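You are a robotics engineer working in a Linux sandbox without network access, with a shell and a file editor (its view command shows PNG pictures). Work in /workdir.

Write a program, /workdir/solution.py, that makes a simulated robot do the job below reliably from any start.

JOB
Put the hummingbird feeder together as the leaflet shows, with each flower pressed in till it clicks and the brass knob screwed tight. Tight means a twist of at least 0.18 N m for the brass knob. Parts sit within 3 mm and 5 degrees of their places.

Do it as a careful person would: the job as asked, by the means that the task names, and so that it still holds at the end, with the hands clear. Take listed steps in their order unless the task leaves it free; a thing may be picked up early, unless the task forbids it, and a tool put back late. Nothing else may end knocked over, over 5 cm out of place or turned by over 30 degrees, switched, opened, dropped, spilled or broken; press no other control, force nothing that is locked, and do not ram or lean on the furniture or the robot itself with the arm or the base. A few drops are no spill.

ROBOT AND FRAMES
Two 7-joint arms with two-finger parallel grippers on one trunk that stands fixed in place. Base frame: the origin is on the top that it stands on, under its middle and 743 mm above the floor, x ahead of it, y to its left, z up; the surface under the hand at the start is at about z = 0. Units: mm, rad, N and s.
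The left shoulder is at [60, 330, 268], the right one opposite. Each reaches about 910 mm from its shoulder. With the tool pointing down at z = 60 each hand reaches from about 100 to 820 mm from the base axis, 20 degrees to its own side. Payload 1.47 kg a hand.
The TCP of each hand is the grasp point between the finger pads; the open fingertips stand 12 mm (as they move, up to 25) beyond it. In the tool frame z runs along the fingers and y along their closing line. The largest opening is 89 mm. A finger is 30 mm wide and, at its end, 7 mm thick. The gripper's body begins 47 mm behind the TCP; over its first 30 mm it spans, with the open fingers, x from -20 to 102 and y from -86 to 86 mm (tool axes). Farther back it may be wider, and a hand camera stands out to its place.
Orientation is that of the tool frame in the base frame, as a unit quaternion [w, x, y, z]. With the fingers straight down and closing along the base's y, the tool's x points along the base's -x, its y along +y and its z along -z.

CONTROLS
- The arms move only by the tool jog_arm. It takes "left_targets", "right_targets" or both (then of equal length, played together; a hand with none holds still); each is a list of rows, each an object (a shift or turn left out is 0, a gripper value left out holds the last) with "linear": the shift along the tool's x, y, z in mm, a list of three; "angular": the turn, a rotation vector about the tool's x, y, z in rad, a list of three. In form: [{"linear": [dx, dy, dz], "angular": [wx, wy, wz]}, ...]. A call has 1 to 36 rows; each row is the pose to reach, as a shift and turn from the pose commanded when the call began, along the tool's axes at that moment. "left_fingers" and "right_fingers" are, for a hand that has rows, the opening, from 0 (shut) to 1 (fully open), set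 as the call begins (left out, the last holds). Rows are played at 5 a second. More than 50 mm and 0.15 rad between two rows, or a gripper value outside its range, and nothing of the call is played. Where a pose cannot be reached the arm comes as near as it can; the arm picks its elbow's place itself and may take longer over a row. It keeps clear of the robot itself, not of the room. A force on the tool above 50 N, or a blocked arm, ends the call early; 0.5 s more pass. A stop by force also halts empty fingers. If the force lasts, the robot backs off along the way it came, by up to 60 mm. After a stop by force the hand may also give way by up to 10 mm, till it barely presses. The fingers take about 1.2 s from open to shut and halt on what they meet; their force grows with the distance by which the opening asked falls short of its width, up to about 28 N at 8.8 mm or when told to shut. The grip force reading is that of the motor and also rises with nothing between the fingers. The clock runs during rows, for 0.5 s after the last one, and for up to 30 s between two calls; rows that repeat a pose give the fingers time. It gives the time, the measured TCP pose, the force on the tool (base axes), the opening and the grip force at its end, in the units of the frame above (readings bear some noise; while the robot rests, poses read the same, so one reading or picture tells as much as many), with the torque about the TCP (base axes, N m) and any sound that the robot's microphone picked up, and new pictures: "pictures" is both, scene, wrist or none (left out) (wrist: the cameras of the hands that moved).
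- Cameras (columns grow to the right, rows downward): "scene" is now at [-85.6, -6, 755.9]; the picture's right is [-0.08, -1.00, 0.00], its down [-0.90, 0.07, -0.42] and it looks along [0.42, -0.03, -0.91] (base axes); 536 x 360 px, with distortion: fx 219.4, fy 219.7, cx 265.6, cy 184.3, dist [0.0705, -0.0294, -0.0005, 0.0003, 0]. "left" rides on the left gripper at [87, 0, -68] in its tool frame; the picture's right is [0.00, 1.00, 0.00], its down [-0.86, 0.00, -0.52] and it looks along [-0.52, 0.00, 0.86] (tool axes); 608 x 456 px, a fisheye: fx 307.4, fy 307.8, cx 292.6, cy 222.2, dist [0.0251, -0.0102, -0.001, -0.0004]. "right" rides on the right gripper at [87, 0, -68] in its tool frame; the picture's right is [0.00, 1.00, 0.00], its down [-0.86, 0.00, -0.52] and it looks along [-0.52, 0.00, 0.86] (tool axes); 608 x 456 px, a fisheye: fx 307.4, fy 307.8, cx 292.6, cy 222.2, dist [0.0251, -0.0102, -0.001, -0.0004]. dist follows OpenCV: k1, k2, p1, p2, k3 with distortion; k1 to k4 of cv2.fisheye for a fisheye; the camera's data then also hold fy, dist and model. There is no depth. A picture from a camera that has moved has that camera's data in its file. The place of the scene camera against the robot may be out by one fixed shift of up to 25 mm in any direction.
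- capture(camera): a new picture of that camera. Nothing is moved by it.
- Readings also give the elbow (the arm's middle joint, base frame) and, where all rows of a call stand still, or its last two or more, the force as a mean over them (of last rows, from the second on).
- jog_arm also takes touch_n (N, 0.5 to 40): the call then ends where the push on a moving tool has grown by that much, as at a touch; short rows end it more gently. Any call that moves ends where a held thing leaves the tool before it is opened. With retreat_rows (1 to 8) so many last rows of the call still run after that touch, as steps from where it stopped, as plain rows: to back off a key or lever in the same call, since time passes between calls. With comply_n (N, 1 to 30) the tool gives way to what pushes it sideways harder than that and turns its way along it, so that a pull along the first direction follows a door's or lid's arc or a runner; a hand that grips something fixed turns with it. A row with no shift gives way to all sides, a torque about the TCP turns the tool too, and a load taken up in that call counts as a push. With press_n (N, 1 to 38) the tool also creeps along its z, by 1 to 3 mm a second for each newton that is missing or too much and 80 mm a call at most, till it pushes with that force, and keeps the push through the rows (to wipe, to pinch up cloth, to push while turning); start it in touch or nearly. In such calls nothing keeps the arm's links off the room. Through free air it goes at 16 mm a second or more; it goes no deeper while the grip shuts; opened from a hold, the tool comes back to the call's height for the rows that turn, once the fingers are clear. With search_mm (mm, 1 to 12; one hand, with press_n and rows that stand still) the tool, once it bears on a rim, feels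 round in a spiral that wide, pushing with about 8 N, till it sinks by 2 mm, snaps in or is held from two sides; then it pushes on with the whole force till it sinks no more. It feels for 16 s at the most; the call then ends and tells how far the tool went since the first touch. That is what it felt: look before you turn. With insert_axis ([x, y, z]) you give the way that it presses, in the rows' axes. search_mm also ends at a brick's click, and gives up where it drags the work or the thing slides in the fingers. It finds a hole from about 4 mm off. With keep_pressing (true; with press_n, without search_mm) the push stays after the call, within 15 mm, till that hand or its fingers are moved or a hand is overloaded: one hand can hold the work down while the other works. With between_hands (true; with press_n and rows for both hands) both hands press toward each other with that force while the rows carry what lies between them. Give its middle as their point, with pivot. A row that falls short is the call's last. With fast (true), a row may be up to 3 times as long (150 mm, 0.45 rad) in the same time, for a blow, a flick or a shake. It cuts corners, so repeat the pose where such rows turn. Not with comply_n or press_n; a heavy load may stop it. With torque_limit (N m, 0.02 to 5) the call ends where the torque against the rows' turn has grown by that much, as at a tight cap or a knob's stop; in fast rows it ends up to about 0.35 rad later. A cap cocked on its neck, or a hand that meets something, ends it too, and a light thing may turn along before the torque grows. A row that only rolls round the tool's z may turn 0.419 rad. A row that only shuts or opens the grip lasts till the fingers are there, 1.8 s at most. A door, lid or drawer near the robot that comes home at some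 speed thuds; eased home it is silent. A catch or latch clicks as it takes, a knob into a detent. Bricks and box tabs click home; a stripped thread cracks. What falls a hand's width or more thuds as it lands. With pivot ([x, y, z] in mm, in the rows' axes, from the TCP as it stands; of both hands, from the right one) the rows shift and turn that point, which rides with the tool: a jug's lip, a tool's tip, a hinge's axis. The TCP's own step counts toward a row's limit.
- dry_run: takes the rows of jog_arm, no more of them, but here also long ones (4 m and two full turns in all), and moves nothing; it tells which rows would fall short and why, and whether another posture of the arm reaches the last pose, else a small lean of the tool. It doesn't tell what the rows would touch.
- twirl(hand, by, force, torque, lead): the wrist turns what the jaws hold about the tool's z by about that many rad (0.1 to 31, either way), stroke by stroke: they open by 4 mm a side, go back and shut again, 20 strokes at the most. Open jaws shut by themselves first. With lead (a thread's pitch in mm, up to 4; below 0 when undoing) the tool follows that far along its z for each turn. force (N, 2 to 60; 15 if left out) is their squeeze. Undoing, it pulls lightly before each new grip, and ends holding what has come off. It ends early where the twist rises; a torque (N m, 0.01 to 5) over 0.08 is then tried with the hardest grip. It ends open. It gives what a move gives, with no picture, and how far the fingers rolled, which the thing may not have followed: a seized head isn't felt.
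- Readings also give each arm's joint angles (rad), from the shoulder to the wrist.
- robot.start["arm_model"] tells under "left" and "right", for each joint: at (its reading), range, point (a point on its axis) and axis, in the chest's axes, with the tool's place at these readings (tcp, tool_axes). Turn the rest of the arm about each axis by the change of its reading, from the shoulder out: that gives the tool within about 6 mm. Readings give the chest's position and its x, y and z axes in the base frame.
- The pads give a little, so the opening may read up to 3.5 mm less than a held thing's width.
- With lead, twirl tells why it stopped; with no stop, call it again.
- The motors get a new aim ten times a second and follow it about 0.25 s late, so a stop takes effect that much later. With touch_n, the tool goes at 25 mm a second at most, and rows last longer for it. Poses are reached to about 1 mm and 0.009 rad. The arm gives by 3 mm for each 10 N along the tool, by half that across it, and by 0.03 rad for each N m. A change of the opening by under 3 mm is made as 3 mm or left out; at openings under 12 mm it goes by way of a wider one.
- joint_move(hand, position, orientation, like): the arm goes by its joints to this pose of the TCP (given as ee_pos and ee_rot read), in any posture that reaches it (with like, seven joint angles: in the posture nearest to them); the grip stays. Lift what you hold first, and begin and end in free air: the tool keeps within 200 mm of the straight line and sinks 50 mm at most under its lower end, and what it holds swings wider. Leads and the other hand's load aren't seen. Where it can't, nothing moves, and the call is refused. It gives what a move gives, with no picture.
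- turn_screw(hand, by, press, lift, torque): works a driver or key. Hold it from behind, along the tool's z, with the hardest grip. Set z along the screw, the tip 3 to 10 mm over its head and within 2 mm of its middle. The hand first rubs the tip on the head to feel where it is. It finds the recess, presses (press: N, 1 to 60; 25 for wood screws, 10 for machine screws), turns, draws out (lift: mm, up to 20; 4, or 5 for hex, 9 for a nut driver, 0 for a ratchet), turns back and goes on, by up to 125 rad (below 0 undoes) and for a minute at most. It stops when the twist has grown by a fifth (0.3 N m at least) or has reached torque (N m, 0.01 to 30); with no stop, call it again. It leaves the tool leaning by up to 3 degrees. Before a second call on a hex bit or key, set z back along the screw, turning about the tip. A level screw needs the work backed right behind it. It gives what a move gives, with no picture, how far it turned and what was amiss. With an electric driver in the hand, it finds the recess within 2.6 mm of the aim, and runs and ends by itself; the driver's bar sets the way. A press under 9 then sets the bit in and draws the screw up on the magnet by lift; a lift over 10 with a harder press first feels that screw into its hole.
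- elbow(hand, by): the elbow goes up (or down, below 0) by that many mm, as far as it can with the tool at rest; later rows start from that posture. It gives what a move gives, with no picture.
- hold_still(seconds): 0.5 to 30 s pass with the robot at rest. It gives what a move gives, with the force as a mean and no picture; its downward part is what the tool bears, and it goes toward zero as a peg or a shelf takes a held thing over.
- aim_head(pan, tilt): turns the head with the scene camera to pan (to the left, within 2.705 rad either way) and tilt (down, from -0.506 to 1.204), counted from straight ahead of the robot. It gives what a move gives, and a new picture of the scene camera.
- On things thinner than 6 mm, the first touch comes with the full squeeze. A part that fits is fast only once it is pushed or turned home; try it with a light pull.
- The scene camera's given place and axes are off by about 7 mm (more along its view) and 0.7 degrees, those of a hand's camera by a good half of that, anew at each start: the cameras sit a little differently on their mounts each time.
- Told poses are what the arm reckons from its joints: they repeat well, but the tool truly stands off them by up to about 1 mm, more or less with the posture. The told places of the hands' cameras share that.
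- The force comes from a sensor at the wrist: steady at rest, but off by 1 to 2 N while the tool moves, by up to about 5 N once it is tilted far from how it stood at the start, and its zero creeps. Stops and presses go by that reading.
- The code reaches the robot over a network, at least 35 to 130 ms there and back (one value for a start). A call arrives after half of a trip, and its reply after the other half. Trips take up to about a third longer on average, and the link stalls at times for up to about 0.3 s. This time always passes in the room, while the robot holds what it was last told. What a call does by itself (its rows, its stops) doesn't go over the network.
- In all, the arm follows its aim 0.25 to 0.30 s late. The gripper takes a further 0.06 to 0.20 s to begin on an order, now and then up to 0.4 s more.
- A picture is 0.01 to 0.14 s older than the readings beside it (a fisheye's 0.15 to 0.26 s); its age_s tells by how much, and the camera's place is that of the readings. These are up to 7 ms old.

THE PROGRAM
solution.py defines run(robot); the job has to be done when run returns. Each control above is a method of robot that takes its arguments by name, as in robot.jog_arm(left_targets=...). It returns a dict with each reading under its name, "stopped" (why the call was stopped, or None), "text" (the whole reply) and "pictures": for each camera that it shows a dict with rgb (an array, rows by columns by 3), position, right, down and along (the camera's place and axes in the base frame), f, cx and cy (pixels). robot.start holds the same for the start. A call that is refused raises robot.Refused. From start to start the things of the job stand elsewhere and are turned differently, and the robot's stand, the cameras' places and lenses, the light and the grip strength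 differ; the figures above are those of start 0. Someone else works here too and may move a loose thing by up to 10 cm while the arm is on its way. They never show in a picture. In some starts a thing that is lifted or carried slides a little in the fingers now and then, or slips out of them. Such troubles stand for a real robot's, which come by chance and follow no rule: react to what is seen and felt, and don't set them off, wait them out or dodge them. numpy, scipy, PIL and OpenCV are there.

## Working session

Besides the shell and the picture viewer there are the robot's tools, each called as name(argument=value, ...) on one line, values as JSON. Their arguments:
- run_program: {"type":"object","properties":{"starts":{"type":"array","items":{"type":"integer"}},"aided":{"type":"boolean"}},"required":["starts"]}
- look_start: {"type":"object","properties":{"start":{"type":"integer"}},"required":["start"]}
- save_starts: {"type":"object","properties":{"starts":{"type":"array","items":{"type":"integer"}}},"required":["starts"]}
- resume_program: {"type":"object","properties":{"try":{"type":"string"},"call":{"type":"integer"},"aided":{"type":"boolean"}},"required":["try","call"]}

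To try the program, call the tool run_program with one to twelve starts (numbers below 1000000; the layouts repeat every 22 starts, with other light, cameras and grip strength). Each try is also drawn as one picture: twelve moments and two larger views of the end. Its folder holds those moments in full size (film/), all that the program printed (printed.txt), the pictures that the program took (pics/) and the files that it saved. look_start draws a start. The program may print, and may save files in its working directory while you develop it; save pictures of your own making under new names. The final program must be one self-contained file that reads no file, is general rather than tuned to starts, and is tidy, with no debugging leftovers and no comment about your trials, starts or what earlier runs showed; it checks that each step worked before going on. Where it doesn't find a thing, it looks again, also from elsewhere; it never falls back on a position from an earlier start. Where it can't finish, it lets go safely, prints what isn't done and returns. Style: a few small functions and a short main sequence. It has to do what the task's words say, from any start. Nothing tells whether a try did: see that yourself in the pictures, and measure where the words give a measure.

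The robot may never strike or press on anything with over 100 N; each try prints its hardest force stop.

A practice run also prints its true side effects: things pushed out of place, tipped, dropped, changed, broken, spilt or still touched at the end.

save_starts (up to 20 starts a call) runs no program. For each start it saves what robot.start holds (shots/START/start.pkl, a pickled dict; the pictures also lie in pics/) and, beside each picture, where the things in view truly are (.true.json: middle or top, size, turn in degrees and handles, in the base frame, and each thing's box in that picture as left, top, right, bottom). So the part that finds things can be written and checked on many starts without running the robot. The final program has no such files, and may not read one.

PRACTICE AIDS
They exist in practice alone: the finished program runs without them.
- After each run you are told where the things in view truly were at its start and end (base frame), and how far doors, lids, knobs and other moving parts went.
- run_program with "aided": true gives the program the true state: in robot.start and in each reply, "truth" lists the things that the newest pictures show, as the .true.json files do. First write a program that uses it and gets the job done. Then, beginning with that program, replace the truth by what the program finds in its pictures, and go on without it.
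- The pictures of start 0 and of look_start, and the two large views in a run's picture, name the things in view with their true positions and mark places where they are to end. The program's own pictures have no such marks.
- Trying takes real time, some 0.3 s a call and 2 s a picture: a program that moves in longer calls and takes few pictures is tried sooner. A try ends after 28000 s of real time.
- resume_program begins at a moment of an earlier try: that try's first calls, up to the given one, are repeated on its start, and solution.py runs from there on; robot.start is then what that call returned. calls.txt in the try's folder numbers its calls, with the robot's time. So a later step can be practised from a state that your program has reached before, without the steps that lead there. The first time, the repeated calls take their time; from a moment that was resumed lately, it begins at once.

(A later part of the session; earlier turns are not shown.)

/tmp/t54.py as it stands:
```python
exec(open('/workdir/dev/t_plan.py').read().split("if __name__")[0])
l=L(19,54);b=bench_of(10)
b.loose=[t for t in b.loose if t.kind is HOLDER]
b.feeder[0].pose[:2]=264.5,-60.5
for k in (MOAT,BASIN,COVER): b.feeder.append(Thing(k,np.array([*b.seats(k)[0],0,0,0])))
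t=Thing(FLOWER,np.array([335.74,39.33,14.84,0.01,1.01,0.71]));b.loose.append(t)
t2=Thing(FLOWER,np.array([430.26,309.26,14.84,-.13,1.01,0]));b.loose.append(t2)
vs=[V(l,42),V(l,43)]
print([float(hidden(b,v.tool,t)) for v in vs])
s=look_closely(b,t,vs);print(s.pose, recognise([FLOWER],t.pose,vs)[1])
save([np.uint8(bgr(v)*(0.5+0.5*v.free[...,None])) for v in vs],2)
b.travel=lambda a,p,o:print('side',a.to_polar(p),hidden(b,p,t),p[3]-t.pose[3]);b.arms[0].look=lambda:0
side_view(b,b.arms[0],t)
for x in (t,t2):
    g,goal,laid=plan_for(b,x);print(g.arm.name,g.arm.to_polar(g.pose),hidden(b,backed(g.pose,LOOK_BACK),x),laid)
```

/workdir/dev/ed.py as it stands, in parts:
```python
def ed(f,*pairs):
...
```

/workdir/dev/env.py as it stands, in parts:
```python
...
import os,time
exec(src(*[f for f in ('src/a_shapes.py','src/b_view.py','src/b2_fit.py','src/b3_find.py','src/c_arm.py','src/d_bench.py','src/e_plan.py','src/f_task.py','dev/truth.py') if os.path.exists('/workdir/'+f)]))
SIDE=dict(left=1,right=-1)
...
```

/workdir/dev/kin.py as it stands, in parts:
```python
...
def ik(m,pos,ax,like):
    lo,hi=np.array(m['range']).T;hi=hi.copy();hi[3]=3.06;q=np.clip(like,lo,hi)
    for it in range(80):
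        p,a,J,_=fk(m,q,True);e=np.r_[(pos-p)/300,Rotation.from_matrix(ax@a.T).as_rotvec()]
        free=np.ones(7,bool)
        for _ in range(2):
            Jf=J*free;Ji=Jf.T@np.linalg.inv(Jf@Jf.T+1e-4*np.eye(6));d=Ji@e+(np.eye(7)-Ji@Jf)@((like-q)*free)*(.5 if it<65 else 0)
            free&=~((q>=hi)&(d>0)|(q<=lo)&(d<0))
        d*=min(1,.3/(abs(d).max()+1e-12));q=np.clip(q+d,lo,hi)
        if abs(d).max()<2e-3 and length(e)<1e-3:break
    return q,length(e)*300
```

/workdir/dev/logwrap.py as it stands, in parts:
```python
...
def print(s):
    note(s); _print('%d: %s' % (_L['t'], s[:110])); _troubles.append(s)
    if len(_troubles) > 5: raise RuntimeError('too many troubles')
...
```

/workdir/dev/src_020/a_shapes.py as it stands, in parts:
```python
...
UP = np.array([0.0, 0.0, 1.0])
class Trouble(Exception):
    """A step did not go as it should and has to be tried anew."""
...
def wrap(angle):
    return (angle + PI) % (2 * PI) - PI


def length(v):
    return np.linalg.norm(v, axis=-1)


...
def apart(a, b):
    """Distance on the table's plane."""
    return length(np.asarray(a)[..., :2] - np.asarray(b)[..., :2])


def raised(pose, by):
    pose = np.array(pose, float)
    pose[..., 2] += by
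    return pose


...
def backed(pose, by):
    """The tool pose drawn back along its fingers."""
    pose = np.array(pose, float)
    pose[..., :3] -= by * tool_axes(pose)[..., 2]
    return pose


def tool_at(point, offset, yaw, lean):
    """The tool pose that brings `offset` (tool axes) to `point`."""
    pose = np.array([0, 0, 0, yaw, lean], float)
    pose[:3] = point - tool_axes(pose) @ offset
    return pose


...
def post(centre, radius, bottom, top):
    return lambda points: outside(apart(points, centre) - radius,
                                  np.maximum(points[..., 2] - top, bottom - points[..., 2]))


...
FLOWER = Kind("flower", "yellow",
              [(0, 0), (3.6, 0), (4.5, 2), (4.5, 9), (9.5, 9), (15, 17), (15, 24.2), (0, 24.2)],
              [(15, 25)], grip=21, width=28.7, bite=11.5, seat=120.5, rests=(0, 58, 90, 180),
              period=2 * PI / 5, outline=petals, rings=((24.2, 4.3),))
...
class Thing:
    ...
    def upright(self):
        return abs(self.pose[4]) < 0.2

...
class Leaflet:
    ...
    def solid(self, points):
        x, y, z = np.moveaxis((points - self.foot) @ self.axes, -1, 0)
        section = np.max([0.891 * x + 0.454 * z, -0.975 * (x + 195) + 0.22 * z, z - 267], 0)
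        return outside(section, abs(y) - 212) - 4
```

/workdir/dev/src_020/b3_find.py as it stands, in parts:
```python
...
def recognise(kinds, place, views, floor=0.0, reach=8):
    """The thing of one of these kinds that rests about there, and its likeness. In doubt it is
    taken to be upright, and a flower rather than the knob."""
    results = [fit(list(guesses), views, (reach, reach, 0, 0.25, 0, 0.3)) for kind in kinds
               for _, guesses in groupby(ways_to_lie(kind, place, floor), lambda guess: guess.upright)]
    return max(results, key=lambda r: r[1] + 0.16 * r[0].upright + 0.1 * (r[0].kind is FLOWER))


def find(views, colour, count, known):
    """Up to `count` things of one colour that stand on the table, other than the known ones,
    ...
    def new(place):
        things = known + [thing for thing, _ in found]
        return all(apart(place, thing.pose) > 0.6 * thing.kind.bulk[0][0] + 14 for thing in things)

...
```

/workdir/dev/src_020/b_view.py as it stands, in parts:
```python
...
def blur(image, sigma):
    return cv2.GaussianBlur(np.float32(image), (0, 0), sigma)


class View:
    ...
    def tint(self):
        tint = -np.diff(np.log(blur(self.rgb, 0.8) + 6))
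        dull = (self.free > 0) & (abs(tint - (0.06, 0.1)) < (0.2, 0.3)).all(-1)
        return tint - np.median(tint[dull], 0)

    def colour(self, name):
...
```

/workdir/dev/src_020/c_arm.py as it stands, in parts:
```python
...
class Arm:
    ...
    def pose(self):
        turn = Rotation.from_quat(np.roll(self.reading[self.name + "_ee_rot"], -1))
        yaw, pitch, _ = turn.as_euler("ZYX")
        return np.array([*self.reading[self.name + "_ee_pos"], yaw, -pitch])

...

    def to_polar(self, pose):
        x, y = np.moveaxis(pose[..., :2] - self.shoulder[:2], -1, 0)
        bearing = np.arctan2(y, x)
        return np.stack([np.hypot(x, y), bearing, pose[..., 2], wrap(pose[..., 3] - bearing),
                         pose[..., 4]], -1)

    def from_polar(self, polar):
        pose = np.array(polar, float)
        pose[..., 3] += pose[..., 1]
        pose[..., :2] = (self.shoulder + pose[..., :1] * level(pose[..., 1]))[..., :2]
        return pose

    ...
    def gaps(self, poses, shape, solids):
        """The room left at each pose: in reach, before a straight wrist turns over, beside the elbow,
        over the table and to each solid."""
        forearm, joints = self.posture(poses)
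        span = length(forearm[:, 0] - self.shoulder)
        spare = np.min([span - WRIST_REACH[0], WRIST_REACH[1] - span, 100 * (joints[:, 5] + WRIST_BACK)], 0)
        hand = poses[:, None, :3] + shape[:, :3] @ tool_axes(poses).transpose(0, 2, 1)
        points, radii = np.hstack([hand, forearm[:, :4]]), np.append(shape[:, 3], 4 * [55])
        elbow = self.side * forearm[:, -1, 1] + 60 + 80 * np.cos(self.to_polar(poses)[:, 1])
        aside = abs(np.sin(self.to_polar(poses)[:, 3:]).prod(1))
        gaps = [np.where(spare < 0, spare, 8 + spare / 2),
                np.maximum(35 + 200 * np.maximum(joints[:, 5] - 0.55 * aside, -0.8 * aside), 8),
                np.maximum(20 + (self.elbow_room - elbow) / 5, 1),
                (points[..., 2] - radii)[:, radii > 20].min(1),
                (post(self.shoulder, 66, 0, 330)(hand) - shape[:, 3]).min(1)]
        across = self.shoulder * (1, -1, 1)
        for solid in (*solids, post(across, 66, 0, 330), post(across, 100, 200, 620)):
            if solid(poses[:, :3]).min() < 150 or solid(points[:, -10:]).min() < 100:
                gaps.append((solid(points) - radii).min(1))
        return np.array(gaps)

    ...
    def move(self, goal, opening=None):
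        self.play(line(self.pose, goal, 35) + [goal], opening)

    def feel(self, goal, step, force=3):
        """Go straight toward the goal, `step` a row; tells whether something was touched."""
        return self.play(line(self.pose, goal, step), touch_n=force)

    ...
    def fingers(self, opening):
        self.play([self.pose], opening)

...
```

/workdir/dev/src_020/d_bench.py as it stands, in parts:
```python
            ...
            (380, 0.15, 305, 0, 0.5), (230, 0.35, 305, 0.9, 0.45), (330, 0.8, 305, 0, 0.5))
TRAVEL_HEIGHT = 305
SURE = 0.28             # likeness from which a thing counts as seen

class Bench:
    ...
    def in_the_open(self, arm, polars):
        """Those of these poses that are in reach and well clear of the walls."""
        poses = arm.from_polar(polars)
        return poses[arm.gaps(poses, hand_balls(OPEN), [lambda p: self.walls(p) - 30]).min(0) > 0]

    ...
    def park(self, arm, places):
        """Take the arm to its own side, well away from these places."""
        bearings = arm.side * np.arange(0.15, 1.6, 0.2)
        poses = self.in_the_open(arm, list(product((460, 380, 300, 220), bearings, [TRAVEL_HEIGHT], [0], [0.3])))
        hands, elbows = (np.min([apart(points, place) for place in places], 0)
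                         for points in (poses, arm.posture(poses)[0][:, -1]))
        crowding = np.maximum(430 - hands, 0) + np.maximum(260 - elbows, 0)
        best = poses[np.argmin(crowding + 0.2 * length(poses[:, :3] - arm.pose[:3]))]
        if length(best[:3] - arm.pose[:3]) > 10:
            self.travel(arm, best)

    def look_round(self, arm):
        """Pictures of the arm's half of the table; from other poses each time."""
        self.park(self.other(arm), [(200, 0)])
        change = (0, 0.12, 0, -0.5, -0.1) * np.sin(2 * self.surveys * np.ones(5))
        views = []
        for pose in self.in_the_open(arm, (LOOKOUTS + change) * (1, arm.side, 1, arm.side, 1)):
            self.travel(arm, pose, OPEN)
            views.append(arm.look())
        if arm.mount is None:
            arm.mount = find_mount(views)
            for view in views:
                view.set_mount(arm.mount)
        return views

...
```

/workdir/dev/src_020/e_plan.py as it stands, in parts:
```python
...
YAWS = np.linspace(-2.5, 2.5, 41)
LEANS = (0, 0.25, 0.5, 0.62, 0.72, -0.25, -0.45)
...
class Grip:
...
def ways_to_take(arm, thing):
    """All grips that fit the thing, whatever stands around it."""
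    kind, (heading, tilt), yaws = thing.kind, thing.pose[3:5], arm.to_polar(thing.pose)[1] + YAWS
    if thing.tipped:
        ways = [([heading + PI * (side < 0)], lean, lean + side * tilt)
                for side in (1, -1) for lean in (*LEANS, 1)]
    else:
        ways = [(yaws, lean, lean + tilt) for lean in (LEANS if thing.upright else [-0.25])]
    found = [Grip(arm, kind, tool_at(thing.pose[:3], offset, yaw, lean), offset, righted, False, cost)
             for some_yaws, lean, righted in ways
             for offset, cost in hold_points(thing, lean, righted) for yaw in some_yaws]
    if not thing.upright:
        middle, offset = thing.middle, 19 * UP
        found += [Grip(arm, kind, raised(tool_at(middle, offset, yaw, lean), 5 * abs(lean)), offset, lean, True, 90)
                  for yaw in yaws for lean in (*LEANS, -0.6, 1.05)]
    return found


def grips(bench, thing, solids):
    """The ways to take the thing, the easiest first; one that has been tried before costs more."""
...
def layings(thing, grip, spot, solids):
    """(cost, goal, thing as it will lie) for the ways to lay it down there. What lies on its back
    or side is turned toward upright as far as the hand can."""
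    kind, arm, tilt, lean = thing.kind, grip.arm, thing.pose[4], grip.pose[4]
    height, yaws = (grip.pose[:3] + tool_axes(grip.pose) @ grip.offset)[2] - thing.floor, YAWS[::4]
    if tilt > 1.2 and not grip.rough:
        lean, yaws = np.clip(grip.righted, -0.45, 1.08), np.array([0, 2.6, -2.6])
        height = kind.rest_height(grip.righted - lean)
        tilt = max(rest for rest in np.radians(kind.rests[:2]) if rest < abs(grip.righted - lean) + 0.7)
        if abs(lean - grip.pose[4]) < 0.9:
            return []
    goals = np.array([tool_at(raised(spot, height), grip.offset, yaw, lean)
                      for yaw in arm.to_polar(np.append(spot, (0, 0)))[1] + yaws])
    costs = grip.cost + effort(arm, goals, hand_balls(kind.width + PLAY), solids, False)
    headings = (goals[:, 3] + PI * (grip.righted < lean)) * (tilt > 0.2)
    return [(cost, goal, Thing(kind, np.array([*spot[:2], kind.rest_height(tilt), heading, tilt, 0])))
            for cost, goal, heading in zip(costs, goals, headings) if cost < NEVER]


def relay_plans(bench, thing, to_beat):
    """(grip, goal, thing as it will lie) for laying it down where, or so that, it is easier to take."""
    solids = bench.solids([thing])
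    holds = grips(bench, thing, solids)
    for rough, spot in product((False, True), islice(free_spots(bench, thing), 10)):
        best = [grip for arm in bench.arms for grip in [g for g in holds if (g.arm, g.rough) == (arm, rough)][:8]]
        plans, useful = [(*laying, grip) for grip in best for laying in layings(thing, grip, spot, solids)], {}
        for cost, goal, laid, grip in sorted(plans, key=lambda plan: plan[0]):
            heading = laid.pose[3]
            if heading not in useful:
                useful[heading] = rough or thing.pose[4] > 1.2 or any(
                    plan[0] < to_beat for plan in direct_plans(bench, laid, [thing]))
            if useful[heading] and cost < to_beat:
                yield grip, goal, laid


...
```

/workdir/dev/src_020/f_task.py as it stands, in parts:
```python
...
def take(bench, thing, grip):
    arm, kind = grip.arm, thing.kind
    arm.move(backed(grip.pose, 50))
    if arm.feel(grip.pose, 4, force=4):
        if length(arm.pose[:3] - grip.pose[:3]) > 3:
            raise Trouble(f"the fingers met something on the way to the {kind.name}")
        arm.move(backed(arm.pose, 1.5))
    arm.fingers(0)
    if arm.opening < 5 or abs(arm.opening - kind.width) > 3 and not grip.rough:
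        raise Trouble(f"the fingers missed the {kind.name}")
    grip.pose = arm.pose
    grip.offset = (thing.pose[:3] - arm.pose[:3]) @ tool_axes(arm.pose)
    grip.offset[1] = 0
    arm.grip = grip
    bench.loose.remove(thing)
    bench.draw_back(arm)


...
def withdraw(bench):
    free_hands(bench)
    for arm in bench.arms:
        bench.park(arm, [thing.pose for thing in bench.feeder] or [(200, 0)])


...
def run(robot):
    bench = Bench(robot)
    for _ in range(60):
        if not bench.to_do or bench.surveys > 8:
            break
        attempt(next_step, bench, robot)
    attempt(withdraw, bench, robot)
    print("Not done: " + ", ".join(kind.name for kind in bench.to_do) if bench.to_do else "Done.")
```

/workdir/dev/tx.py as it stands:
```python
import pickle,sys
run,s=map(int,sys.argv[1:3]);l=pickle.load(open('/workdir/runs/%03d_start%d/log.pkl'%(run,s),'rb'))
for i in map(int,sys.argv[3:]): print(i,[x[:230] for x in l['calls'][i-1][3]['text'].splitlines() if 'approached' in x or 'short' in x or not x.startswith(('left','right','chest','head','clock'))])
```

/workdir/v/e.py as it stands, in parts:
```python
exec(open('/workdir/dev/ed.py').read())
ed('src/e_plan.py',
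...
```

```bash
cd /workdir; cat > dev/margins.py <<'EOF'
import re,glob,sys,numpy as np
R=[]
for f in sorted(sum((glob.glob('runs/%03d_*/dev.txt'%int(r)) for r in sys.argv[1:]),[])):
    L=[l for l in open(f) if ' fit ' in l]
    P=[]
    for l in L:
        m=re.search(r'#(\d+) +fit ([a-z ]+) \[(.*?)\] (\S+) v \[(.*?)\](?: TRUE \[(.*?)\] tilt (\S+))?',l)
        if not m or not m[6]: P.append(None);continue
        P.append(dict(n=m[1],k=m[2],p=np.array(m[3].split(),float),s=float(m[4]),v=len(m[5].split(',')),c=np.array(m[6].split(','),float),t=float(m[7])))
    for a,b in zip(P,P[1:]):
        if a and b and a['k']==b['k'] and a['k'] in('flower','brass knob') and a['p'][4]==0 and b['p'][4]>0 and a['n']==b['n']:
            if min(np.linalg.norm(x['p'][:2]-x['c'][:2]) for x in (a,b))<12 and a['c'][2]<30:
                R.append((a['k'],a['v'],a['t'],a['s'],b['s'],np.degrees(b['p'][4]),f[5:-8],a['n']))
from collections import defaultdict
G=defaultdict(list)
for r in R: G[r[0],r[1],int(r[2]//20*20)].append(r)
for k in sorted(G):
    g=G[k];d=np.array([r[3]-r[4] for r in g])
    print(k,len(g),'up-other pct0,2,10,50,90,98,100',np.percentile(d,[0,2,10,50,90,98,100]).round(2),'up',np.percentile([r[3] for r in g],[0,5,50,100]).round(2))
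    if k[1]==1 and k[2]>0: print('    ',[(r[3],r[4],round(r[5]),r[6],r[7]) for r in g])
    if k[1]==1 and k[2]==0: print('    ',[(r[3],r[4],round(r[5]),r[6],r[7]) for r in g if r[3]-r[4]<0.0])
EOF
python dev/margins.py 16 17 18 19 20; W=200 dev/tr 20 114 "fingers missed" 2 12 1;  W=200 dev/tr 20 119 "fingers missed" 1 12 1
```

```text
('brass knob', 1, 0) 62 up-other pct0,2,10,50,90,98,100 [-0.11 -0.1  -0.02  0.02  0.06  0.11  0.13] up [0.44 0.46 0.5  0.56]
     [(0.45, 0.54, 137, '016_start34', '239'), (0.46, 0.47, 137, '016_start34', '252'), (0.48, 0.5, 137, '016_start43', '241'), (0.47, 0.56, 137, '016_start47', '268'), (0.48, 0.5, 137, '016_start52', '431'), (0.45, 0.47, 137, '018_start30', '499'), (0.49, 0.5, 137, '018_start32', '341'), (0.5, 0.52, 137, '018_start33', '608'), (0.44, 0.47, 137, '018_start40', '328'), (0.5, 0.51, 137, '018_start48', '539'), (0.48, 0.49, 137, '019_start55', '526'), (0.47, 0.58, 137, '019_start56', '464'), (0.48, 0.58, 137, '020_start100', '403'), (0.47, 0.48, 137, '020_start54', '340')]
('brass knob', 3, 0) 112 up-other pct0,2,10,50,90,98,100 [-0.18 -0.14 -0.09 -0.01  0.08  0.11  0.12] up [0.34 0.38 0.47 0.58]
('flower', 1, 0) 270 up-other pct0,2,10,50,90,98,100 [0.04 0.07 0.09 0.12 0.15 0.26 0.3 ] up [0.49 0.61 0.69 0.76]
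     []
('flower', 1, 40) 9 up-other pct0,2,10,50,90,98,100 [-0.39 -0.39 -0.39 -0.17 -0.15 -0.15 -0.15] up [0.16 0.2  0.38 0.53]
     [(0.4, 0.57, 58, '016_start48', '275'), (0.38, 0.53, 58, '016_start48', '357'), (0.38, 0.55, 58, '016_start48', '357'), (0.3, 0.67, 58, '019_start54', '404'), (0.27, 0.66, 58, '019_start54', '481'), (0.27, 0.66, 58, '019_start54', '626'), (0.38, 0.55, 58, '019_start56', '332'), (0.16, 0.47, 58, '019_start65', '506'), (0.53, 0.68, 58, '020_start114', '249')]
('flower', 1, 180) 35 up-other pct0,2,10,50,90,98,100 [-0.5  -0.45 -0.39 -0.34 -0.28 -0.26 -0.25] up [0.07 0.13 0.19 0.27]
     [(0.14, 0.56, 180, '016_start32', '197'), (0.26, 0.54, 180, '016_start32', '274'), (0.22, 0.55, 180, '016_start32', '286'), (0.21, 0.53, 180, '016_start32', '301'), (0.22, 0.51, 180, '016_start32', '313'), (0.25, 0.57, 180, '016_start32', '328'), (0.24, 0.54, 180, '016_start32', '343'), (0.25, 0.54, 180, '016_start32', '359'), (0.23, 0.5, 180, '016_start32', '375'), (0.22, 0.53, 180, '016_start32', '388'), (0.18, 0.56, 180, '016_start32', '404'), (0.26, 0.51, 180, '016_start32', '416'), (0.24, 0.56, 180, '016_start32', '431'), (0.12, 0.53, 180, '016_start32', '444'), (0.19, 0.51, 180, '016_start32', '456'), (0.19, 0.53, 180, '016_start32', '472'), (0.27, 0.54, 180, '016_start32', '483'), (0.07, 0.57, 180, '016_start44', '337'), (0.17, 0.56, 180, '016_start44', '350'), (0.19, 0.54, 180, '016_start53', '251'), (0.22, 0.52, 180, '018_start33', '353'), (0.19, 0.58, 180, '018_start33', '437'), (0.16, 0.52, 180, '018_start42', '347'), (0.16, 0.5, 180, '019_start42', '478'), (0.17, 0.48, 180, '019_start55', '288'), (0.17, 0.52, 180, '019_start55', '387'), (0.22, 0.5, 180, '019_start57', '369'), (0.21, 0.6, 180, '019_start59', '314'), (0.19, 0.56, 180, '019_start60', '486'),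 (0.16, 0.53, 180, '019_start65', '362'), (0.2, 0.55, 180, '020_start103', '318'), (0.17, 0.55, 180, '020_start108', '415'), (0.2, 0.5, 180, '020_start55', '350'), (0.17, 0.53, 180, '020_start55', '434'), (0.18, 0.52, 180, '020_start65', '366')]
('flower', 2, 40) 83 up-other pct0,2,10,50,90,98,100 [-0.48 -0.48 -0.44 -0.33 -0.17 -0.07  0.01] up [-0.07  0.01  0.2   0.38]
('flower', 2, 80) 4 up-other pct0,2,10,50,90,98,100 [-0.19 -0.19 -0.17 -0.12 -0.1  -0.09 -0.09] up [0.05 0.06 0.14 0.16]
('flower', 3, 0) 414 up-other pct0,2,10,50,90,98,100 [-0.19 -0.05  0.03  0.17  0.31  0.36  0.4 ] up [0.26 0.41 0.65 0.76]
('flower', 3, 40) 44 up-other pct0,2,10,50,90,98,100 [-0.37 -0.37 -0.32 -0.22 -0.14 -0.1  -0.07] up [0.02 0.12 0.21 0.37]
('flower', 3, 80) 5 up-other pct0,2,10,50,90,98,100 [-0.16 -0.16 -0.16 -0.13 -0.11 -0.09 -0.09] up [0.08 0.08 0.09 0.11]
('flower', 3, 180) 25 up-other pct0,2,10,50,90,98,100 [-0.45 -0.45 -0.39 -0.32 -0.23 -0.15 -0.13] up [0.04 0.06 0.14 0.28]
== 114
#468 dry: right hand would fall short: row 4, 5, 6 (row 4: the arm would meet the other arm; short by 14.0 mm and 0.0 rad; another posture of the arm reaches th
#470 PLAN flower [118.62 167.47 21. 0.2 0. -0.01] right [500.91 1.45 34.55 1.38 0.] off [0. 0. 13.55] -> [536.22 0.35 155.05 0.75 0.] 
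#471 r 1 fingers=0.46 [517.5 -70.9 233.] w 40.5 
#472 r jm [408.4 -132.9 232.7] err 0.5 dq [-0.04 0. 0.04 0. 0.01 -0. -0.01] w 40.5 
#473 r jm [107.2 68.2 159.4] err 1.2 dq [-0.12 0.01 0.12 -0. 0.01 -0. -0.01] w 40.5 
#473 REFUSED joint_move it found no way there; nothing moved
#474 r 4 [118.5 167. 106.2] w 40.5 
#476 fit flower [114.82 169.72 21. -0.27 0. 0.47] 0.66 v [56] TRUE [118.0, 168.0, 13.0] tilt 0 yaw 28.0
#476 fit flower [121. 167.78 14.84 2.77 1.01 -0.1] 0.57 v [56] TRUE [118.0, 168.0, 13.0] tilt 0 yaw 28.0
#477 r 2 [116.3 167.6 96.1] w 40.5 
#478 r 16 touch_n=4 [116.5 167.6 96.4] w 40.5 
#479 r 1 fingers=0.0 [116.5 167.6 96.3] w 0.0 
#479 A step failed: the fingers missed the flower.
#480 r 1 fingers=0.11 [116.7 167.7 96.2] w 9.9 
== 119
#282 dry: right hand would fall short: row 10, 11 (row 10: the arm would meet the other arm; short by 11.0 mm and 0.017 rad; another posture of the arm reaches 
#283 dry: right hand would fall short: row 10, 11 (row 10: the arm would meet the other arm; short by 8.0 mm and 0.017 rad; another posture of the arm reaches t
#284 dry: right hand would fall short: row 10, 11 (row 10: the arm would meet the other arm; short by 4.0 mm and 0.0 rad; another posture of the arm reaches the
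#286 PLAN flower [129.36 168.52 21. -0.16 0. 0.88] right [503.32 1.43 34.55 -1.38 0.] off [0. 0. 13.55] -> [285.55 0.15 155.05 -0.5 0.] 
#287 r 1 fingers=0.46 [216. -676.3 305.] w 40.3 
#288 r jm [495. -326.8 215.5] err 0.7 dq [-0.09 0. 0.07 -0. -0.11 0. 0.04] w 40.3 
#289 r jm [129.7 168.7 105.2] err 0.8 dq [-0.03 -0. 0.03 0. -0.01 -0. 0.01] w 40.3 
#291 fit flower [128.33 168.11 21. 0.07 0. 0.64] 0.62 v [31] TRUE [128.0, 168.0, 13.0] tilt 0 yaw -158.0
#291 fit flower [121.08 167.33 14.84 0.06 1.01 0.64] 0.56 v [31] TRUE [128.0, 168.0, 13.0] tilt 0 yaw -158.0
#292 r 2 [129.7 168.5 103.9] w 40.3 
#293 r 18 touch_n=4 [129.6 168.8 103.1] w 40.3 
#294 r 1 fingers=0.0 [129.6 168.8 103.] w 0.0 
#294 A step failed: the fingers missed the flower.
#295 r 1 fingers=0.11 [129.6 168.8 103.] w 9.9 
```

```bash
cd /workdir; grep -n -E "#(29[2-3]) " runs/020_start119/dev.txt | cut -c1-400; grep -E "#(47[78]) " runs/020_start114/dev.txt | cut -c1-400; grep -E "PLAN|failed|dry" runs/020_start119/dev.txt | cut -c1-170 | sed -n '5,60p'; python dev/tx.py 20 119 292 | cut -c1-600
```

```text
306: 448.6 #292    . r jog 2  [129.7 168.5 103.9] F [-0.1 -0.3  0. ] w 40.3 
307: 450.2 #293    . r jog 18 touch_n=4 [129.6 168.8 103.1] F [ 0.  -0.2  0. ] w 40.3 
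 774.7 #477    . r jog 2  [116.3 167.6  96.1] F [-0.1 -0.1  0.1] w 40.5 
 775.6 #478    . r jog 16 touch_n=4 [116.5 167.6  96.4] F [-0.1  0.   0.2] w 40.5 
 277.3 #174 PLAN flower [425.18 -80.64  21.     0.24   0.     0.91] right [442.19   0.6   34.55   0.     0.  ] off [ 0.    0.   13.55] -> [233.85   0.13 155.05   0.75   0
 330.3 #209 PLAN flower [548.04  99.19  21.     0.12   0.    -0.24] left [539.86  -0.44  34.55   0.     0.  ] off [ 0.    0.   13.55] -> [585.07  -1.2  155.05   0.     0.
 381.8 #242 PLAN flower [60.37 98.19 21.    0.18  0.    0.82] left [231.81  -1.57  34.55   0.62   0.  ] off [ 0.    0.   13.55] -> [595.06  -1.11 155.05  -0.25   0.  ] 
 435.7 #277    . dry: right hand would fall short: row 10, 11 (row 10: the arm would meet the other arm; short by 10.0 mm and 0.017 rad; another posture of the arm reache
 435.7 #278    . dry: right hand would fall short: row 10, 11 (row 10: the arm would meet the other arm; short by 11.0 mm and 0.017 rad; another posture of the arm reache
 435.7 #279    . dry: right hand would fall short: row 10, 11 (row 10: the arm would meet the other arm; short by 11.0 mm and 0.017 rad; another posture of the arm reache
 435.7 #280    . dry: right hand would fall short: row 10, 11 (row 10: the arm would meet the other arm; short by 11.0 mm and 0.017 rad; another posture of the arm reache
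 435.7 #281    . dry: right hand would fall short: row 10, 11 (row 10: the arm would meet the other arm; short by 11.0 mm and 0.017 rad; another posture of the arm reache
 435.7 #282    . dry: right hand would fall short: row 10, 11 (row 10: the arm would meet the other arm; short by 11.0 mm and 0.017 rad; another posture of the arm reache
 435.7 #283    . dry: right hand would fall short: row 10, 11 (row 10: the arm would meet the other arm; short by 8.0 mm and 0.017 rad; another posture of the arm reaches
 435.7 #284    . dry: right hand would fall short: row 10, 11 (row 10: the arm would meet the other arm; short by 4.0 mm and 0.0 rad; another posture of the arm reaches t
 435.7 #286 PLAN flower [129.36 168.52  21.    -0.16   0.     0.88] right [503.32   1.43  34.55  -1.38   0.  ] off [ 0.    0.   13.55] -> [285.55   0.15 155.05  -0.5    0
 451.6 #294 A step failed: the fingers missed the flower.
 542.4 #351    . dry: right hand would fall short: row 9, 10 (row 9: the arm would meet the other arm; short by 11.0 mm and 0.017 rad; another posture of the arm reaches 
 542.4 #352    . dry: right hand would fall short: row 9, 10, 11 (row 9: the arm would meet the other arm; short by 15.0 mm and 0.017 rad; another posture of the arm reac
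 542.4 #353    . dry: right hand would fall short: row 9, 10, 11 (row 9: the arm would meet the other arm; short by 18.0 mm and 0.017 rad; another posture of the arm reac
 542.4 #354    . dry: right hand would fall short: row 9, 10, 11 (row 9: the arm would meet the other arm; short by 19.0 mm and 0.017 rad; another posture of the arm reac
 542.4 #355    . dry: right hand would fall short: row 9, 10, 11 (row 9: the arm would meet the other arm; short by 18.0 mm and 0.017 rad; another posture of the arm reac
 542.4 #357 PLAN flower [129.08 165.67  21.    -0.37   0.    -0.13] right [500.46   1.43  34.55  -0.25   0.  ] off [ 0.    0.   13.55] -> [283.94   0.15 155.05  -0.5    0
 591.2 #391 PLAN flower [311.44 283.89  21.    -0.18   0.     0.6 ] right [663.39   1.18  34.55   0.     0.  ] off [ 0.    0.   13.55] -> [208.59   0.33 155.05   0.5    0
 637.5 #423 PLAN brass knob [ 263.06 -677.92    9.      0.1     0.     -0.12] right [402.84  -1.04  28.54   0.     0.  ] off [ 0.    0.   19.54] -> [258.55   0.31 182.54 
292 ['right hand out of reach, approached as far as the arm can: row 1 (row 1: the arm would meet the other arm; short by 19.0 mm and 0.0 rad)']
```

```bash
cd /workdir; cat > dev/margins2.py <<'EOF'
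import re,glob,sys,numpy as np
for f in sorted(sum((glob.glob('runs/%03d_*/dev.txt'%int(r)) for r in sys.argv[1:]),[])):
    L=[l for l in open(f) if ' fit ' in l]
    P=[]
    for l in L:
        m=re.search(r'#(\d+) +fit ([a-z ]+) \[(.*?)\] (\S+) v \[(.*?)\](?: TRUE \[(.*?)\] tilt (\S+))?',l)
        P.append(dict(n=m[1],k=m[2],p=np.array(m[3].split(),float),s=float(m[4]),v=m[5],c=np.array((m[6] or '0,0,0').split(','),float),t=float(m[7] or 0)))
    for q in zip(P,P[1:],P[2:],P[3:]):
        if [x['k'] for x in q]==['flower']*2+['brass knob']*2 and len({(x['n'],x['v']) for x in q})==1 and np.linalg.norm(q[0]['p'][:2]-q[2]['p'][:2])<35:
            e=[np.linalg.norm(x['p'][:2]-x['c'][:2]) for x in q]
            tr='F%d'%q[0]['t'] if min(e[:2])<18 else 'K%d'%q[2]['t'] if min(e[2:])<18 else '-'
            print(tr,len(q[0]['v'].split(',')),[x['s'] for x in q],f[5:-8],q[0]['n'])
EOF
python dev/margins2.py 16 17 18 19 20 | sort
```

```text
- 3 [0.02, 0.21, 0.14, 0.19] 016_start45 372
F0 1 [0.73, 0.48, 0.29, 0.4] 019_start63 146
F0 3 [0.35, 0.31, 0.31, 0.43] 020_start58 52
F0 3 [0.39, 0.38, 0.36, 0.37] 020_start119 53
F0 3 [0.45, 0.39, 0.36, 0.43] 019_start58 52
F0 3 [0.46, 0.36, 0.33, 0.46] 018_start48 124
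F0 3 [0.48, 0.43, 0.36, 0.49] 019_start58 52
F0 3 [0.49, 0.36, 0.34, 0.46] 016_start48 104
F0 3 [0.5, 0.41, 0.4, 0.47] 016_start32 28
F0 3 [0.5, 0.47, 0.4, 0.47] 020_start58 52
F0 3 [0.5, 0.48, 0.4, 0.53] 020_start58 52
F0 3 [0.5, 0.5, 0.42, 0.52] 020_start108 56
F0 3 [0.52, 0.44, 0.35, 0.5] 020_start58 146
F0 3 [0.53, 0.37, 0.28, 0.43] 018_start48 124
F0 3 [0.53, 0.37, 0.36, 0.49] 018_start48 124
F0 3 [0.53, 0.38, 0.33, 0.39] 018_start40 53
F0 3 [0.54, 0.45, 0.39, 0.48] 016_start48 104
F0 3 [0.55, 0.35, 0.31, 0.44] 018_start48 54
F0 3 [0.55, 0.45, 0.35, 0.46] 020_start58 52
F0 3 [0.57, 0.4, 0.3, 0.47] 016_start48 29
F0 3 [0.58, 0.33, 0.31, 0.44] 016_start48 104
F0 3 [0.58, 0.39, 0.37, 0.48] 018_start32 52
F0 3 [0.58, 0.46, 0.41, 0.52] 019_start63 52
F0 3 [0.59, 0.41, 0.32, 0.49] 018_start48 54
F0 3 [0.59, 0.42, 0.32, 0.46] 018_start48 252
F0 3 [0.59, 0.43, 0.34, 0.48] 016_start48 29
F0 3 [0.6, 0.55, 0.4, 0.53] 016_start53 29
F0 3 [0.62, 0.57, 0.4, 0.5] 019_start65 53
F0 3 [0.63, 0.47, 0.37, 0.5] 020_start55 229
F0 3 [0.63, 0.54, 0.36, 0.48] 020_start65 260
F0 3 [0.63, 0.55, 0.4, 0.51] 018_start49 221
F0 3 [0.63, 0.55, 0.44, 0.55] 019_start61 52
F0 3 [0.63, 0.56, 0.38, 0.5] 019_start65 202
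F0 3 [0.64, 0.52, 0.4, 0.56] 018_start42 56
F0 3 [0.65, 0.55, 0.38, 0.51] 020_start65 53
F0 3 [0.66, 0.53, 0.39, 0.56] 019_start42 56
F0 3 [0.66, 0.59, 0.41, 0.54] 016_start34 27
F0 3 [0.67, 0.51, 0.34, 0.46] 016_start43 28
F0 3 [0.68, 0.52, 0.34, 0.49] 019_start65 53
F0 3 [0.68, 0.65, 0.45, 0.54] 019_start58 52
F0 3 [0.69, 0.55, 0.37, 0.51] 020_start65 53
F0 3 [0.7, 0.51, 0.37, 0.46] 016_start49 28
F0 3 [0.7, 0.65, 0.45, 0.53] 020_start58 52
F0 3 [0.73, 0.38, 0.33, 0.43] 020_start115 177
F58 2 [0.17, 0.32, 0.18, 0.28] 019_start65 396
F58 2 [0.24, 0.31, 0.15, 0.19] 019_start54 344
F58 3 [0.26, 0.51, 0.33, 0.43] 016_start34 27
K0 1 [0.29, 0.3, 0.49, 0.41] 020_start114 241
K0 1 [0.29, 0.34, 0.49, 0.47] 020_start114 690
K0 1 [0.3, 0.33, 0.48, 0.47] 020_start112 404
K0 1 [0.32, 0.34, 0.47, 0.56] 016_start47 268
K0 3 [0.11, 0.37, 0.48, 0.41] 020_start114 748
K0 3 [0.2, 0.37, 0.45, 0.45] 020_start114 342
K0 3 [0.23, 0.35, 0.42, 0.48] 020_start114 531
K0 3 [0.26, 0.38, 0.38, 0.56] 019_start57 51
K0 3 [0.29, 0.3, 0.35, 0.48] 020_start114 230
```

```bash
cd /workdir; export OMP_NUM_THREADS=1; cat > /tmp/e2.py <<'EOF'
exec(open('dev/ed.py').read())
ed('src/b3_find.py',
'''In doubt it is
    taken to be upright, and a flower rather than the knob."""''','''In doubt it is
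    taken to be upright."""''',
'r[1] + 0.16 * r[0].upright + 0.1 * (r[0].kind is FLOWER))','r[1] + (0.16 if r[0].upright else 0.1 * (r[0].kind is FLOWER)))')
ed('src/c_arm.py','post(across, 100, 200, 620)','post(across, 130, 200, 620)')
ed('src/f_task.py',
('    if arm.feel(grip.pose, 4, force=4):','    arm.fingers(0)'),
'''    touched = arm.feel(grip.pose, 4, force=4)
    if length(arm.pose[:3] - grip.pose[:3]) > 3:
        raise Trouble(f"the fingers did not get down to the {kind.name}")
    if touched:
        arm.move(backed(arm.pose, 1.5))
''')
EOF
python /tmp/e2.py; cat > /tmp/o.py <<'EOF'
import re,glob,numpy as np
D=[]
for f in sorted(glob.glob('runs/01[89]_*/dev.txt')+glob.glob('runs/020_*/dev.txt')):
    for l in open(f):
        m=re.search(r'(PLAN|TOOK).* off \[(.*?)\]',l)
        if m:
            o=np.array(m[2].split(),float)
            if m[1]=='PLAN':p=o
            elif abs(p[2]-19)>1e-6:D.append((np.linalg.norm(o-p).round(1),f,l[:20]))
print(len(D),sorted(D)[-8:])
EOF
python /tmp/o.py; (python dev/t_plan.py 0 1 2 3 4 5 6 7 8 9 10 > /tmp/p1.txt 2>&1 &) ; python dev/t_plan.py 11 12 13 14 15 16 17 18 19 20 21 > /tmp/p2.txt 2>&1; sleep 5; cat /tmp/p1.txt /tmp/p2.txt | cut -c1-150
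```

```text
394 [(np.float64(1.3), 'runs/018_start48/dev.txt', ' 758.7 #543 TOOK bra'), (np.float64(1.3), 'runs/018_start52/dev.txt', ' 654.1 #414 TOOK flo'), (np.float64(1.3), 'runs/020_start119/dev.txt', ' 350.0 #220 TOOK flo'), (np.float64(1.5), 'runs/018_start49/dev.txt', ' 209.0 #138 TOOK ant'), (np.float64(1.5), 'runs/019_start55/dev.txt', ' 673.9 #448 TOOK flo'), (np.float64(1.5), 'runs/019_start65/dev.txt', ' 806.8 #522 TOOK flo'), (np.float64(1.6), 'runs/020_start65/dev.txt', ' 254.8 #150 TOOK flo'), (np.float64(1.9), 'runs/019_start63/dev.txt', ' 152.7 #94 TOOK basi')]
0 5s l0 l0 r6 l29 
   flower0@101,227 l r110 y0.0 l-0.45 c4/42 [ 8. 16.] -> r481 y0.3 l-0.45  l34 l48 l41 l45 r2 
1 5s r3 r3 r3 r31 r34 r34 r43 r44 r61 r3 
2 10s l4 l4 r4 l31 r33 r35 r44 r45 
   flower58@331,215 l r288 y-0.9 l0.25 c21/141 [ 6. 16.] -> r492 y0.0 l0.25 RELAY [350. -80.] 
   flower58@350,-80 l r492 y0.0 l0.62 c6/97 [-1. 18.] -> r574 y1.7 l-0.39  r4 
3 5s l2 l2 r4 l30 r37 l46 r35 l46 r46 
   brass knob0@150,-481 r r177 y0.0 l-0.25 c13/-1 [ 4. 22.] -> r394 y0.0 l-0.25 RELAY [350. -65.] l2 
4 8s r2 r2 r16 r31 r33 
   flower0@345,289 r r681 y1.4 l-0.25 c35/72 [ 4. 16.] -> r594 y0.2 l-0.25  r45 r45 
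   flower0@118,168 r r498 y0.0 l0.62 c5/62 [-8. 16.] -> r595 y0.0 l0.62  
   brass knob0@789,-161 r r746 y0.0 l0.25 c13/-1 [-4. 22.] -> r412 y0.0 l0.25 RELAY [350. -35.] r2 
5 5s r2 r2 r11 r32 r33 r33 r43 r44 r59 l19 
6 11s r2 r2 r2 r30 l32 r33 r42 r43 l51 r2 
7 18s r1 r1 r1 r34 r31 r32 r43 r44 r44 r1 
8 13s 
   ant moat0@107,-207 r r132 y0.0 l-0.25 c14/-1 [ 4. 21.] -> r663 y-1.0 l-0.25 RELAY [320. 280.] r2 r2 r2 r30 l33 r33 r45 l45 r45 r8 
9 5s r2 r2 r2 
   flower0@108,-220 r r119 y0.0 l-0.45 c4/41 [ 8. 16.] -> r306 y-0.3 l-0.45  l33 r33 l47 l52 r44 r2 
10 5s l0 l0 r0 l35 l30 l35 l47 l41 
   flower58@428,310 l r378 y-0.0 l-0.45 c19/99 [-2. 18.] -> r463 y0.8 l0.56  r0 
11 14s r4 r4 r4 r32 r35 r35 l43 
   flower180@456,21 l r504 y0.0 l-0.25 c33/-1 [ 4. 26.] -> r465 y0.0 l1.08 RELAY [ 275. -110.] 
   flower58@275,-110 r r304 y1.3 l0.25 c11/88 [ 6. 16.] -> r229 y-0.2 l-0.76  
   flower180@179,93 l r267 y0.0 l-0.25 c33/-1 [ 4. 26.] -> r502 y0.0 l1.08 RELAY [ 350. -110.] 
   flower58@350,-110 r r363 y1.5 l0.50 c38/116 [ 1. 19.] -> r156 y0.2 l-0.51  r4 
12 8s l7 r2 r12 r30 r32 r32 r44 r50 
   flower58@92,-64 l r409 y0.4 l-0.25 c98/143 [-10.  19.] -> r478 y-0.5 l-0.25 RELAY [350. -35.] 
   flower58@350,-35 l r474 y-0.5 l-0.45 c10/71 [-2. 18.] -> r608 y0.3 l0.56  
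   brass knob0@574,8 r r616 y0.0 l-0.25 c20/-1 [ 4. 22.] -> r415 y0.0 l-0.25 RELAY [350. -35.] r2 
13 16s r5 r13 r5 r36 r36 r36 l51 r44 r49 r5 
14 14s l5 l5 l5 l32 l36 l36 l45 l47 l50 r5 
15 11s r1 r1 r1 r30 r32 r35 r35 l43 
   flower180@459,100 l r463 y0.0 l-0.25 c33/-1 [ 4. 26.] -> r477 y0.0 l1.08 RELAY [350. -80.] 
   flower58@350,-80 r r382 y1.5 l0.25 c13/110 [ 6. 16.] -> r272 y-0.7 l-0.76  r1 
16 11s 
   ant moat0@88,42 l r289 y2.5 l0.00 c38/40 [ 0. 18.] -> r512 y0.0 l0.00  l1 r3 r33 l32 l33 l38 l50 r67 r3 
17 19s r5 r5 r5 r34 r38 l61 r39 l47 r51 r5 
18 5s r0 r0 r8 r35 r35 r34 r34 l45 
   flower0@112,215 l r125 y0.0 l-0.45 c4/78 [ 8. 16.] -> r633 y2.5 l-0.45  r0 
19 6s r1 r1 r1 r44 l32 l44 r41 l45 l64 
   brass knob0@454,-208 r r412 y-1.1 l0.00 c30/32 [ 0. 20.] -> r282 y0.0 l0.00  
20 6s r4 r4 
   cover0@822,60 l r807 y0.0 l0.50 c4/21 [-8. 16.] -> r618 y0.0 l0.50  r32 l32 r35 l47 r57 
   flower180@225,171 l r231 y0.0 l-0.25 c33/-1 [ 4. 26.] -> r464 y2.6 l1.08 RELAY [350.  -5.] 
   flower58@350,-5 l r434 y2.6 l-0.25 c17/95 [-6. 16.] -> r610 y0.0 l0.76  l5 
21 6s r3 r3 
   cover0@847,-50 r r832 y-0.3 l0.62 c26/44 [-8. 17.] -> r568 y0.0 l0.62  r31 r34 r34 r44 r53 
   flower0@170,213 r r551 y0.0 l0.62 c12/71 [-8. 16.] -> r616 y0.0 l0.62  
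   brass knob0@828,90 l r800 y0.0 l0.50 c16/-1 [-8. 23.] -> r492 y0.0 l0.50 RELAY [380. -50.] r3 
```

```bash
cd /workdir; export OMP_NUM_THREADS=1; cat dev/slips.py; python dev/slips.py 16 17 18 19 20
```

```text
import re,glob,sys,numpy as np
for run in sys.argv[1:]:
  for f in sorted(glob.glob('/workdir/runs/%03d_*/dev.txt'%int(run))):
    X=open(f).read().splitlines();n=0;o=[]
    for i,x in enumerate(X):
        if 'fingers=0.0 ' in x and ' jog 1 ' in x:t0=float(x.split()[0]);p0=re.search(r'\[([^\]]*)\]',x)[1];n+=1;seat=0
        if 'SEAT' in x:seat=1
        if 'slipped' in x:
            p=re.search(r'\[([^\]]*)\]',X[i-1])[1];p=np.array(p.split(),float);q=np.array(p0.split(),float)
            o.append('#%d %s %.1fs d%d z%d%s'%(n,x.split('the ')[1].split(' slip')[0],float(x.split()[0])-t0,np.linalg.norm((p-q)[:2]),p[2],' SEAT'*seat))
    if o:print(f[15:25].replace('_start','/'),n,'; '.join(o))
16/32 27 #2 basin 2.2s d13 z198; #25 flower 3.0s d4 z70; #26 flower 3.0s d7 z90
16/48 16 #3 cover 2.2s d38 z148; #9 flower 3.2s d253 z146; #10 flower 1.6s d98 z88
16/49 12 #6 flower 4.9s d102 z219
16/50 11 #8 flower 1.8s d0 z138
16/52 15 #10 flower 2.9s d116 z229; #14 brass knob 3.3s d178 z159
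18/33 14 #13 brass knob 1.7s d0 z96
18/48 13 #1 ant moat 1.3s d0 z115; #4 cover 1.5s d0 z106
18/49 12 #1 ant moat 1.4s d0 z115; #3 basin 1.4s d0 z105
18/52 13 #3 ant moat 1.4s d0 z112
19/54 8 #7 flower 7.0s d191 z144
19/56 13 #2 basin 1.5s d0 z107
19/58 12 #9 flower 5.9s d400 z202
20/11 16 #15 brass knob 8.0s d177 z218
20/11 12 #11 brass knob 1.6s d0 z96
20/58 13 #2 basin 5.2s d179 z231; #8 flower 4.4s d265 z101; #12 brass knob 3.0s d89 z97
```

```bash
cd /workdir; cat > /tmp/e3.py <<'EOF'
exec(open('dev/ed.py').read())
ed('src/b_view.py',
'''        tint = -np.diff(np.log(blur(self.rgb, 0.8) + 6))
        dull = (self.free > 0) & (abs(tint - (0.06, 0.1)) < (0.2, 0.3)).all(-1)
        return tint - np.median(tint[dull], 0)
''','''        tint, usual = -np.diff(np.log(blur(self.rgb, 0.8) + 6)), np.float32((0.06, 0.1))
        dull = (self.free > 0) & (abs(tint - usual) < (0.2, 0.3)).all(-1)
        return tint - np.median(np.vstack([tint[dull], usual]), 0)
''')
ed('src/f_task.py',
'[thing.pose for thing in bench.feeder] or [(200, 0)])','[MIDDLE, *(thing.pose for thing in bench.feeder)])',
'range(60)','range(80)','bench.surveys > 8','bench.surveys > 10')
ed('src/d_bench.py','[(200, 0)])','[MIDDLE])','TRAVEL_HEIGHT = 305\n','MIDDLE = (200, 0)\nTRAVEL_HEIGHT = 305\n')
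EOF
python /tmp/e3.py; awk 'length>108{print FILENAME": "length": "$0}' src/*.py
```

```text
src/c_arm.py: 109:             gaps = np.vstack([self.gaps(fine, shape, solids), np.maximum(self.gaps(fine, shape, berths), 5)])
src/d_bench.py: 113:         poses = self.in_the_open(arm, list(product((460, 380, 300, 220), bearings, [TRAVEL_HEIGHT], [0], [0.3])))
src/e_plan.py: 116:         found += [Grip(arm, kind, raised(tool_at(middle, offset, yaw, lean), 5 * abs(lean)), offset, lean, True, 90)
src/e_plan.py: 110:     poses = np.array([tool_at(seat, grip.offset, arm.to_polar(np.append(seat, (0, 0)))[1] + yaw, grip.righted)
src/e_plan.py: 114:         best = [grip for arm in bench.arms for grip in [g for g in holds if (g.arm, g.rough) == (arm, rough)][:8]]
src/e_plan.py: 111:         plans, useful = [(*laying, grip) for grip in best for laying in layings(thing, grip, spot, solids)], {}
src/f_task.py: 111:         found += [(t, score) for t, score in find(views, colour, 1, others) if apart(t.pose, thing.pose) < 130]
src/f_task.py: 111:     return np.maximum(15 - np.min([solid(sight) for part in bench.feeder for solid in part.solids], (0, 1)), 0)
```

```bash
cd /workdir; export OMP_NUM_THREADS=1; cat > /tmp/e4.py <<'EOF'
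exec(open('dev/ed.py').read())
ed('src/c_arm.py',
'np.maximum(self.gaps(fine, shape, berths), 5)])','self.gaps(fine, shape, berths).clip(5)])',
('    def to_polar(self, pose):','    def from_polar('),
'''    def bearing(self, place):
        return np.arctan2(place[..., 1] - self.shoulder[1], place[..., 0] - self.shoulder[0])

    def to_polar(self, pose):
        radius, bearing = apart(pose, self.shoulder), self.bearing(pose)
        return np.stack([radius, bearing, pose[..., 2], wrap(pose[..., 3] - bearing), pose[..., 4]], -1)

''',
'np.cos(self.to_polar(poses)[:, 1])','np.cos(self.bearing(poses))')
ed('src/d_bench.py',
('        bearings = arm.side * np.arange(0.15','        hands, elbows ='),
'''        radii, bearings = (460, 380, 300, 220), arm.side * np.arange(0.15, 1.6, 0.2)
        poses = self.in_the_open(arm, [(r, b, TRAVEL_HEIGHT, 0, 0.3) for r in radii for b in bearings])
''')
ed('src/e_plan.py',
'arm.to_polar(thing.pose)[1] + YAWS','arm.bearing(thing.pose) + YAWS',
('        middle, offset = thing.middle, 19 * UP','    return found\n\n\ndef grips'),
'''        middle, offset = thing.middle, 19 * UP
        poses = [tool_at(raised(middle, 5 * abs(lean)), offset, yaw, lean)
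                 for yaw in yaws for lean in (*LEANS, -0.6, 1.05)]
        found += [Grip(arm, kind, pose, offset, pose[4], True, 90) for pose in poses]
''',
'arm.to_polar(np.append(seat, (0, 0)))[1] + yaw','arm.bearing(seat) + yaw',
'arm.to_polar(np.append(spot, (0, 0)))[1] + yaws','arm.bearing(spot) + yaws',
('        best = [grip for arm in bench.arms','        for cost, goal, laid, grip in sorted'),
'''        plans = [(*laying, grip) for arm in bench.arms
                 for grip in [g for g in holds if (g.arm, g.rough) == (arm, rough)][:8]
                 for laying in layings(thing, grip, spot, solids)]
        useful = {}
''')
ed('src/f_task.py',
'        found += [(t, score) for t, score in find(views, colour, 1, others) if apart(t.pose, thing.pose) < 130]\n',
'        found += [new for new in find(views, colour, 1, others) if apart(new[0].pose, thing.pose) < 130]\n',
'    return np.maximum(15 - np.min([solid(sight) for part in bench.feeder for solid in part.solids], (0, 1)), 0)\n',
'''    gaps = [solid(sight) for part in bench.feeder for solid in part.solids]
    return np.maximum(15 - np.min(gaps, (0, 1)), 0)
''')
EOF
python /tmp/e4.py; dev/build.sh; python dev/names.py; python dev/t_plan.py 2 3 | cut -c1-150; python /tmp/t54.py; cp -r src dev/src_021
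```

```text
1430 solution.py
UNDEFINED top self
unused: ['run']
2 8s l4 l4 r4 l31 r33 r35 r44 r45 
   flower58@331,215 l r288 y-0.9 l0.25 c21/141 [ 6. 16.] -> r492 y0.0 l0.25 RELAY [350. -80.] 
   flower58@350,-80 l r492 y0.0 l0.62 c6/97 [-1. 18.] -> r574 y1.7 l-0.39  r4 
3 5s l2 l2 r4 l30 r37 l46 r35 l46 r46 
   brass knob0@150,-481 r r177 y0.0 l-0.25 c13/-1 [ 4. 22.] -> r394 y0.0 l-0.25 RELAY [350. -65.] l2 
[18.539337605797, 0.0]
[337.68  39.59  14.85   5.91   1.01   0.85] 0.5663103331939486
side [400.65  -0.81 109.84   2.08   0.  ] 0.0 1.2566370614359172
left [407.41  -0.79  30.58   0.8   -0.45] 0.0 None
left [380.68  -0.06  29.21  -0.07  -0.25] 0.0 None
```

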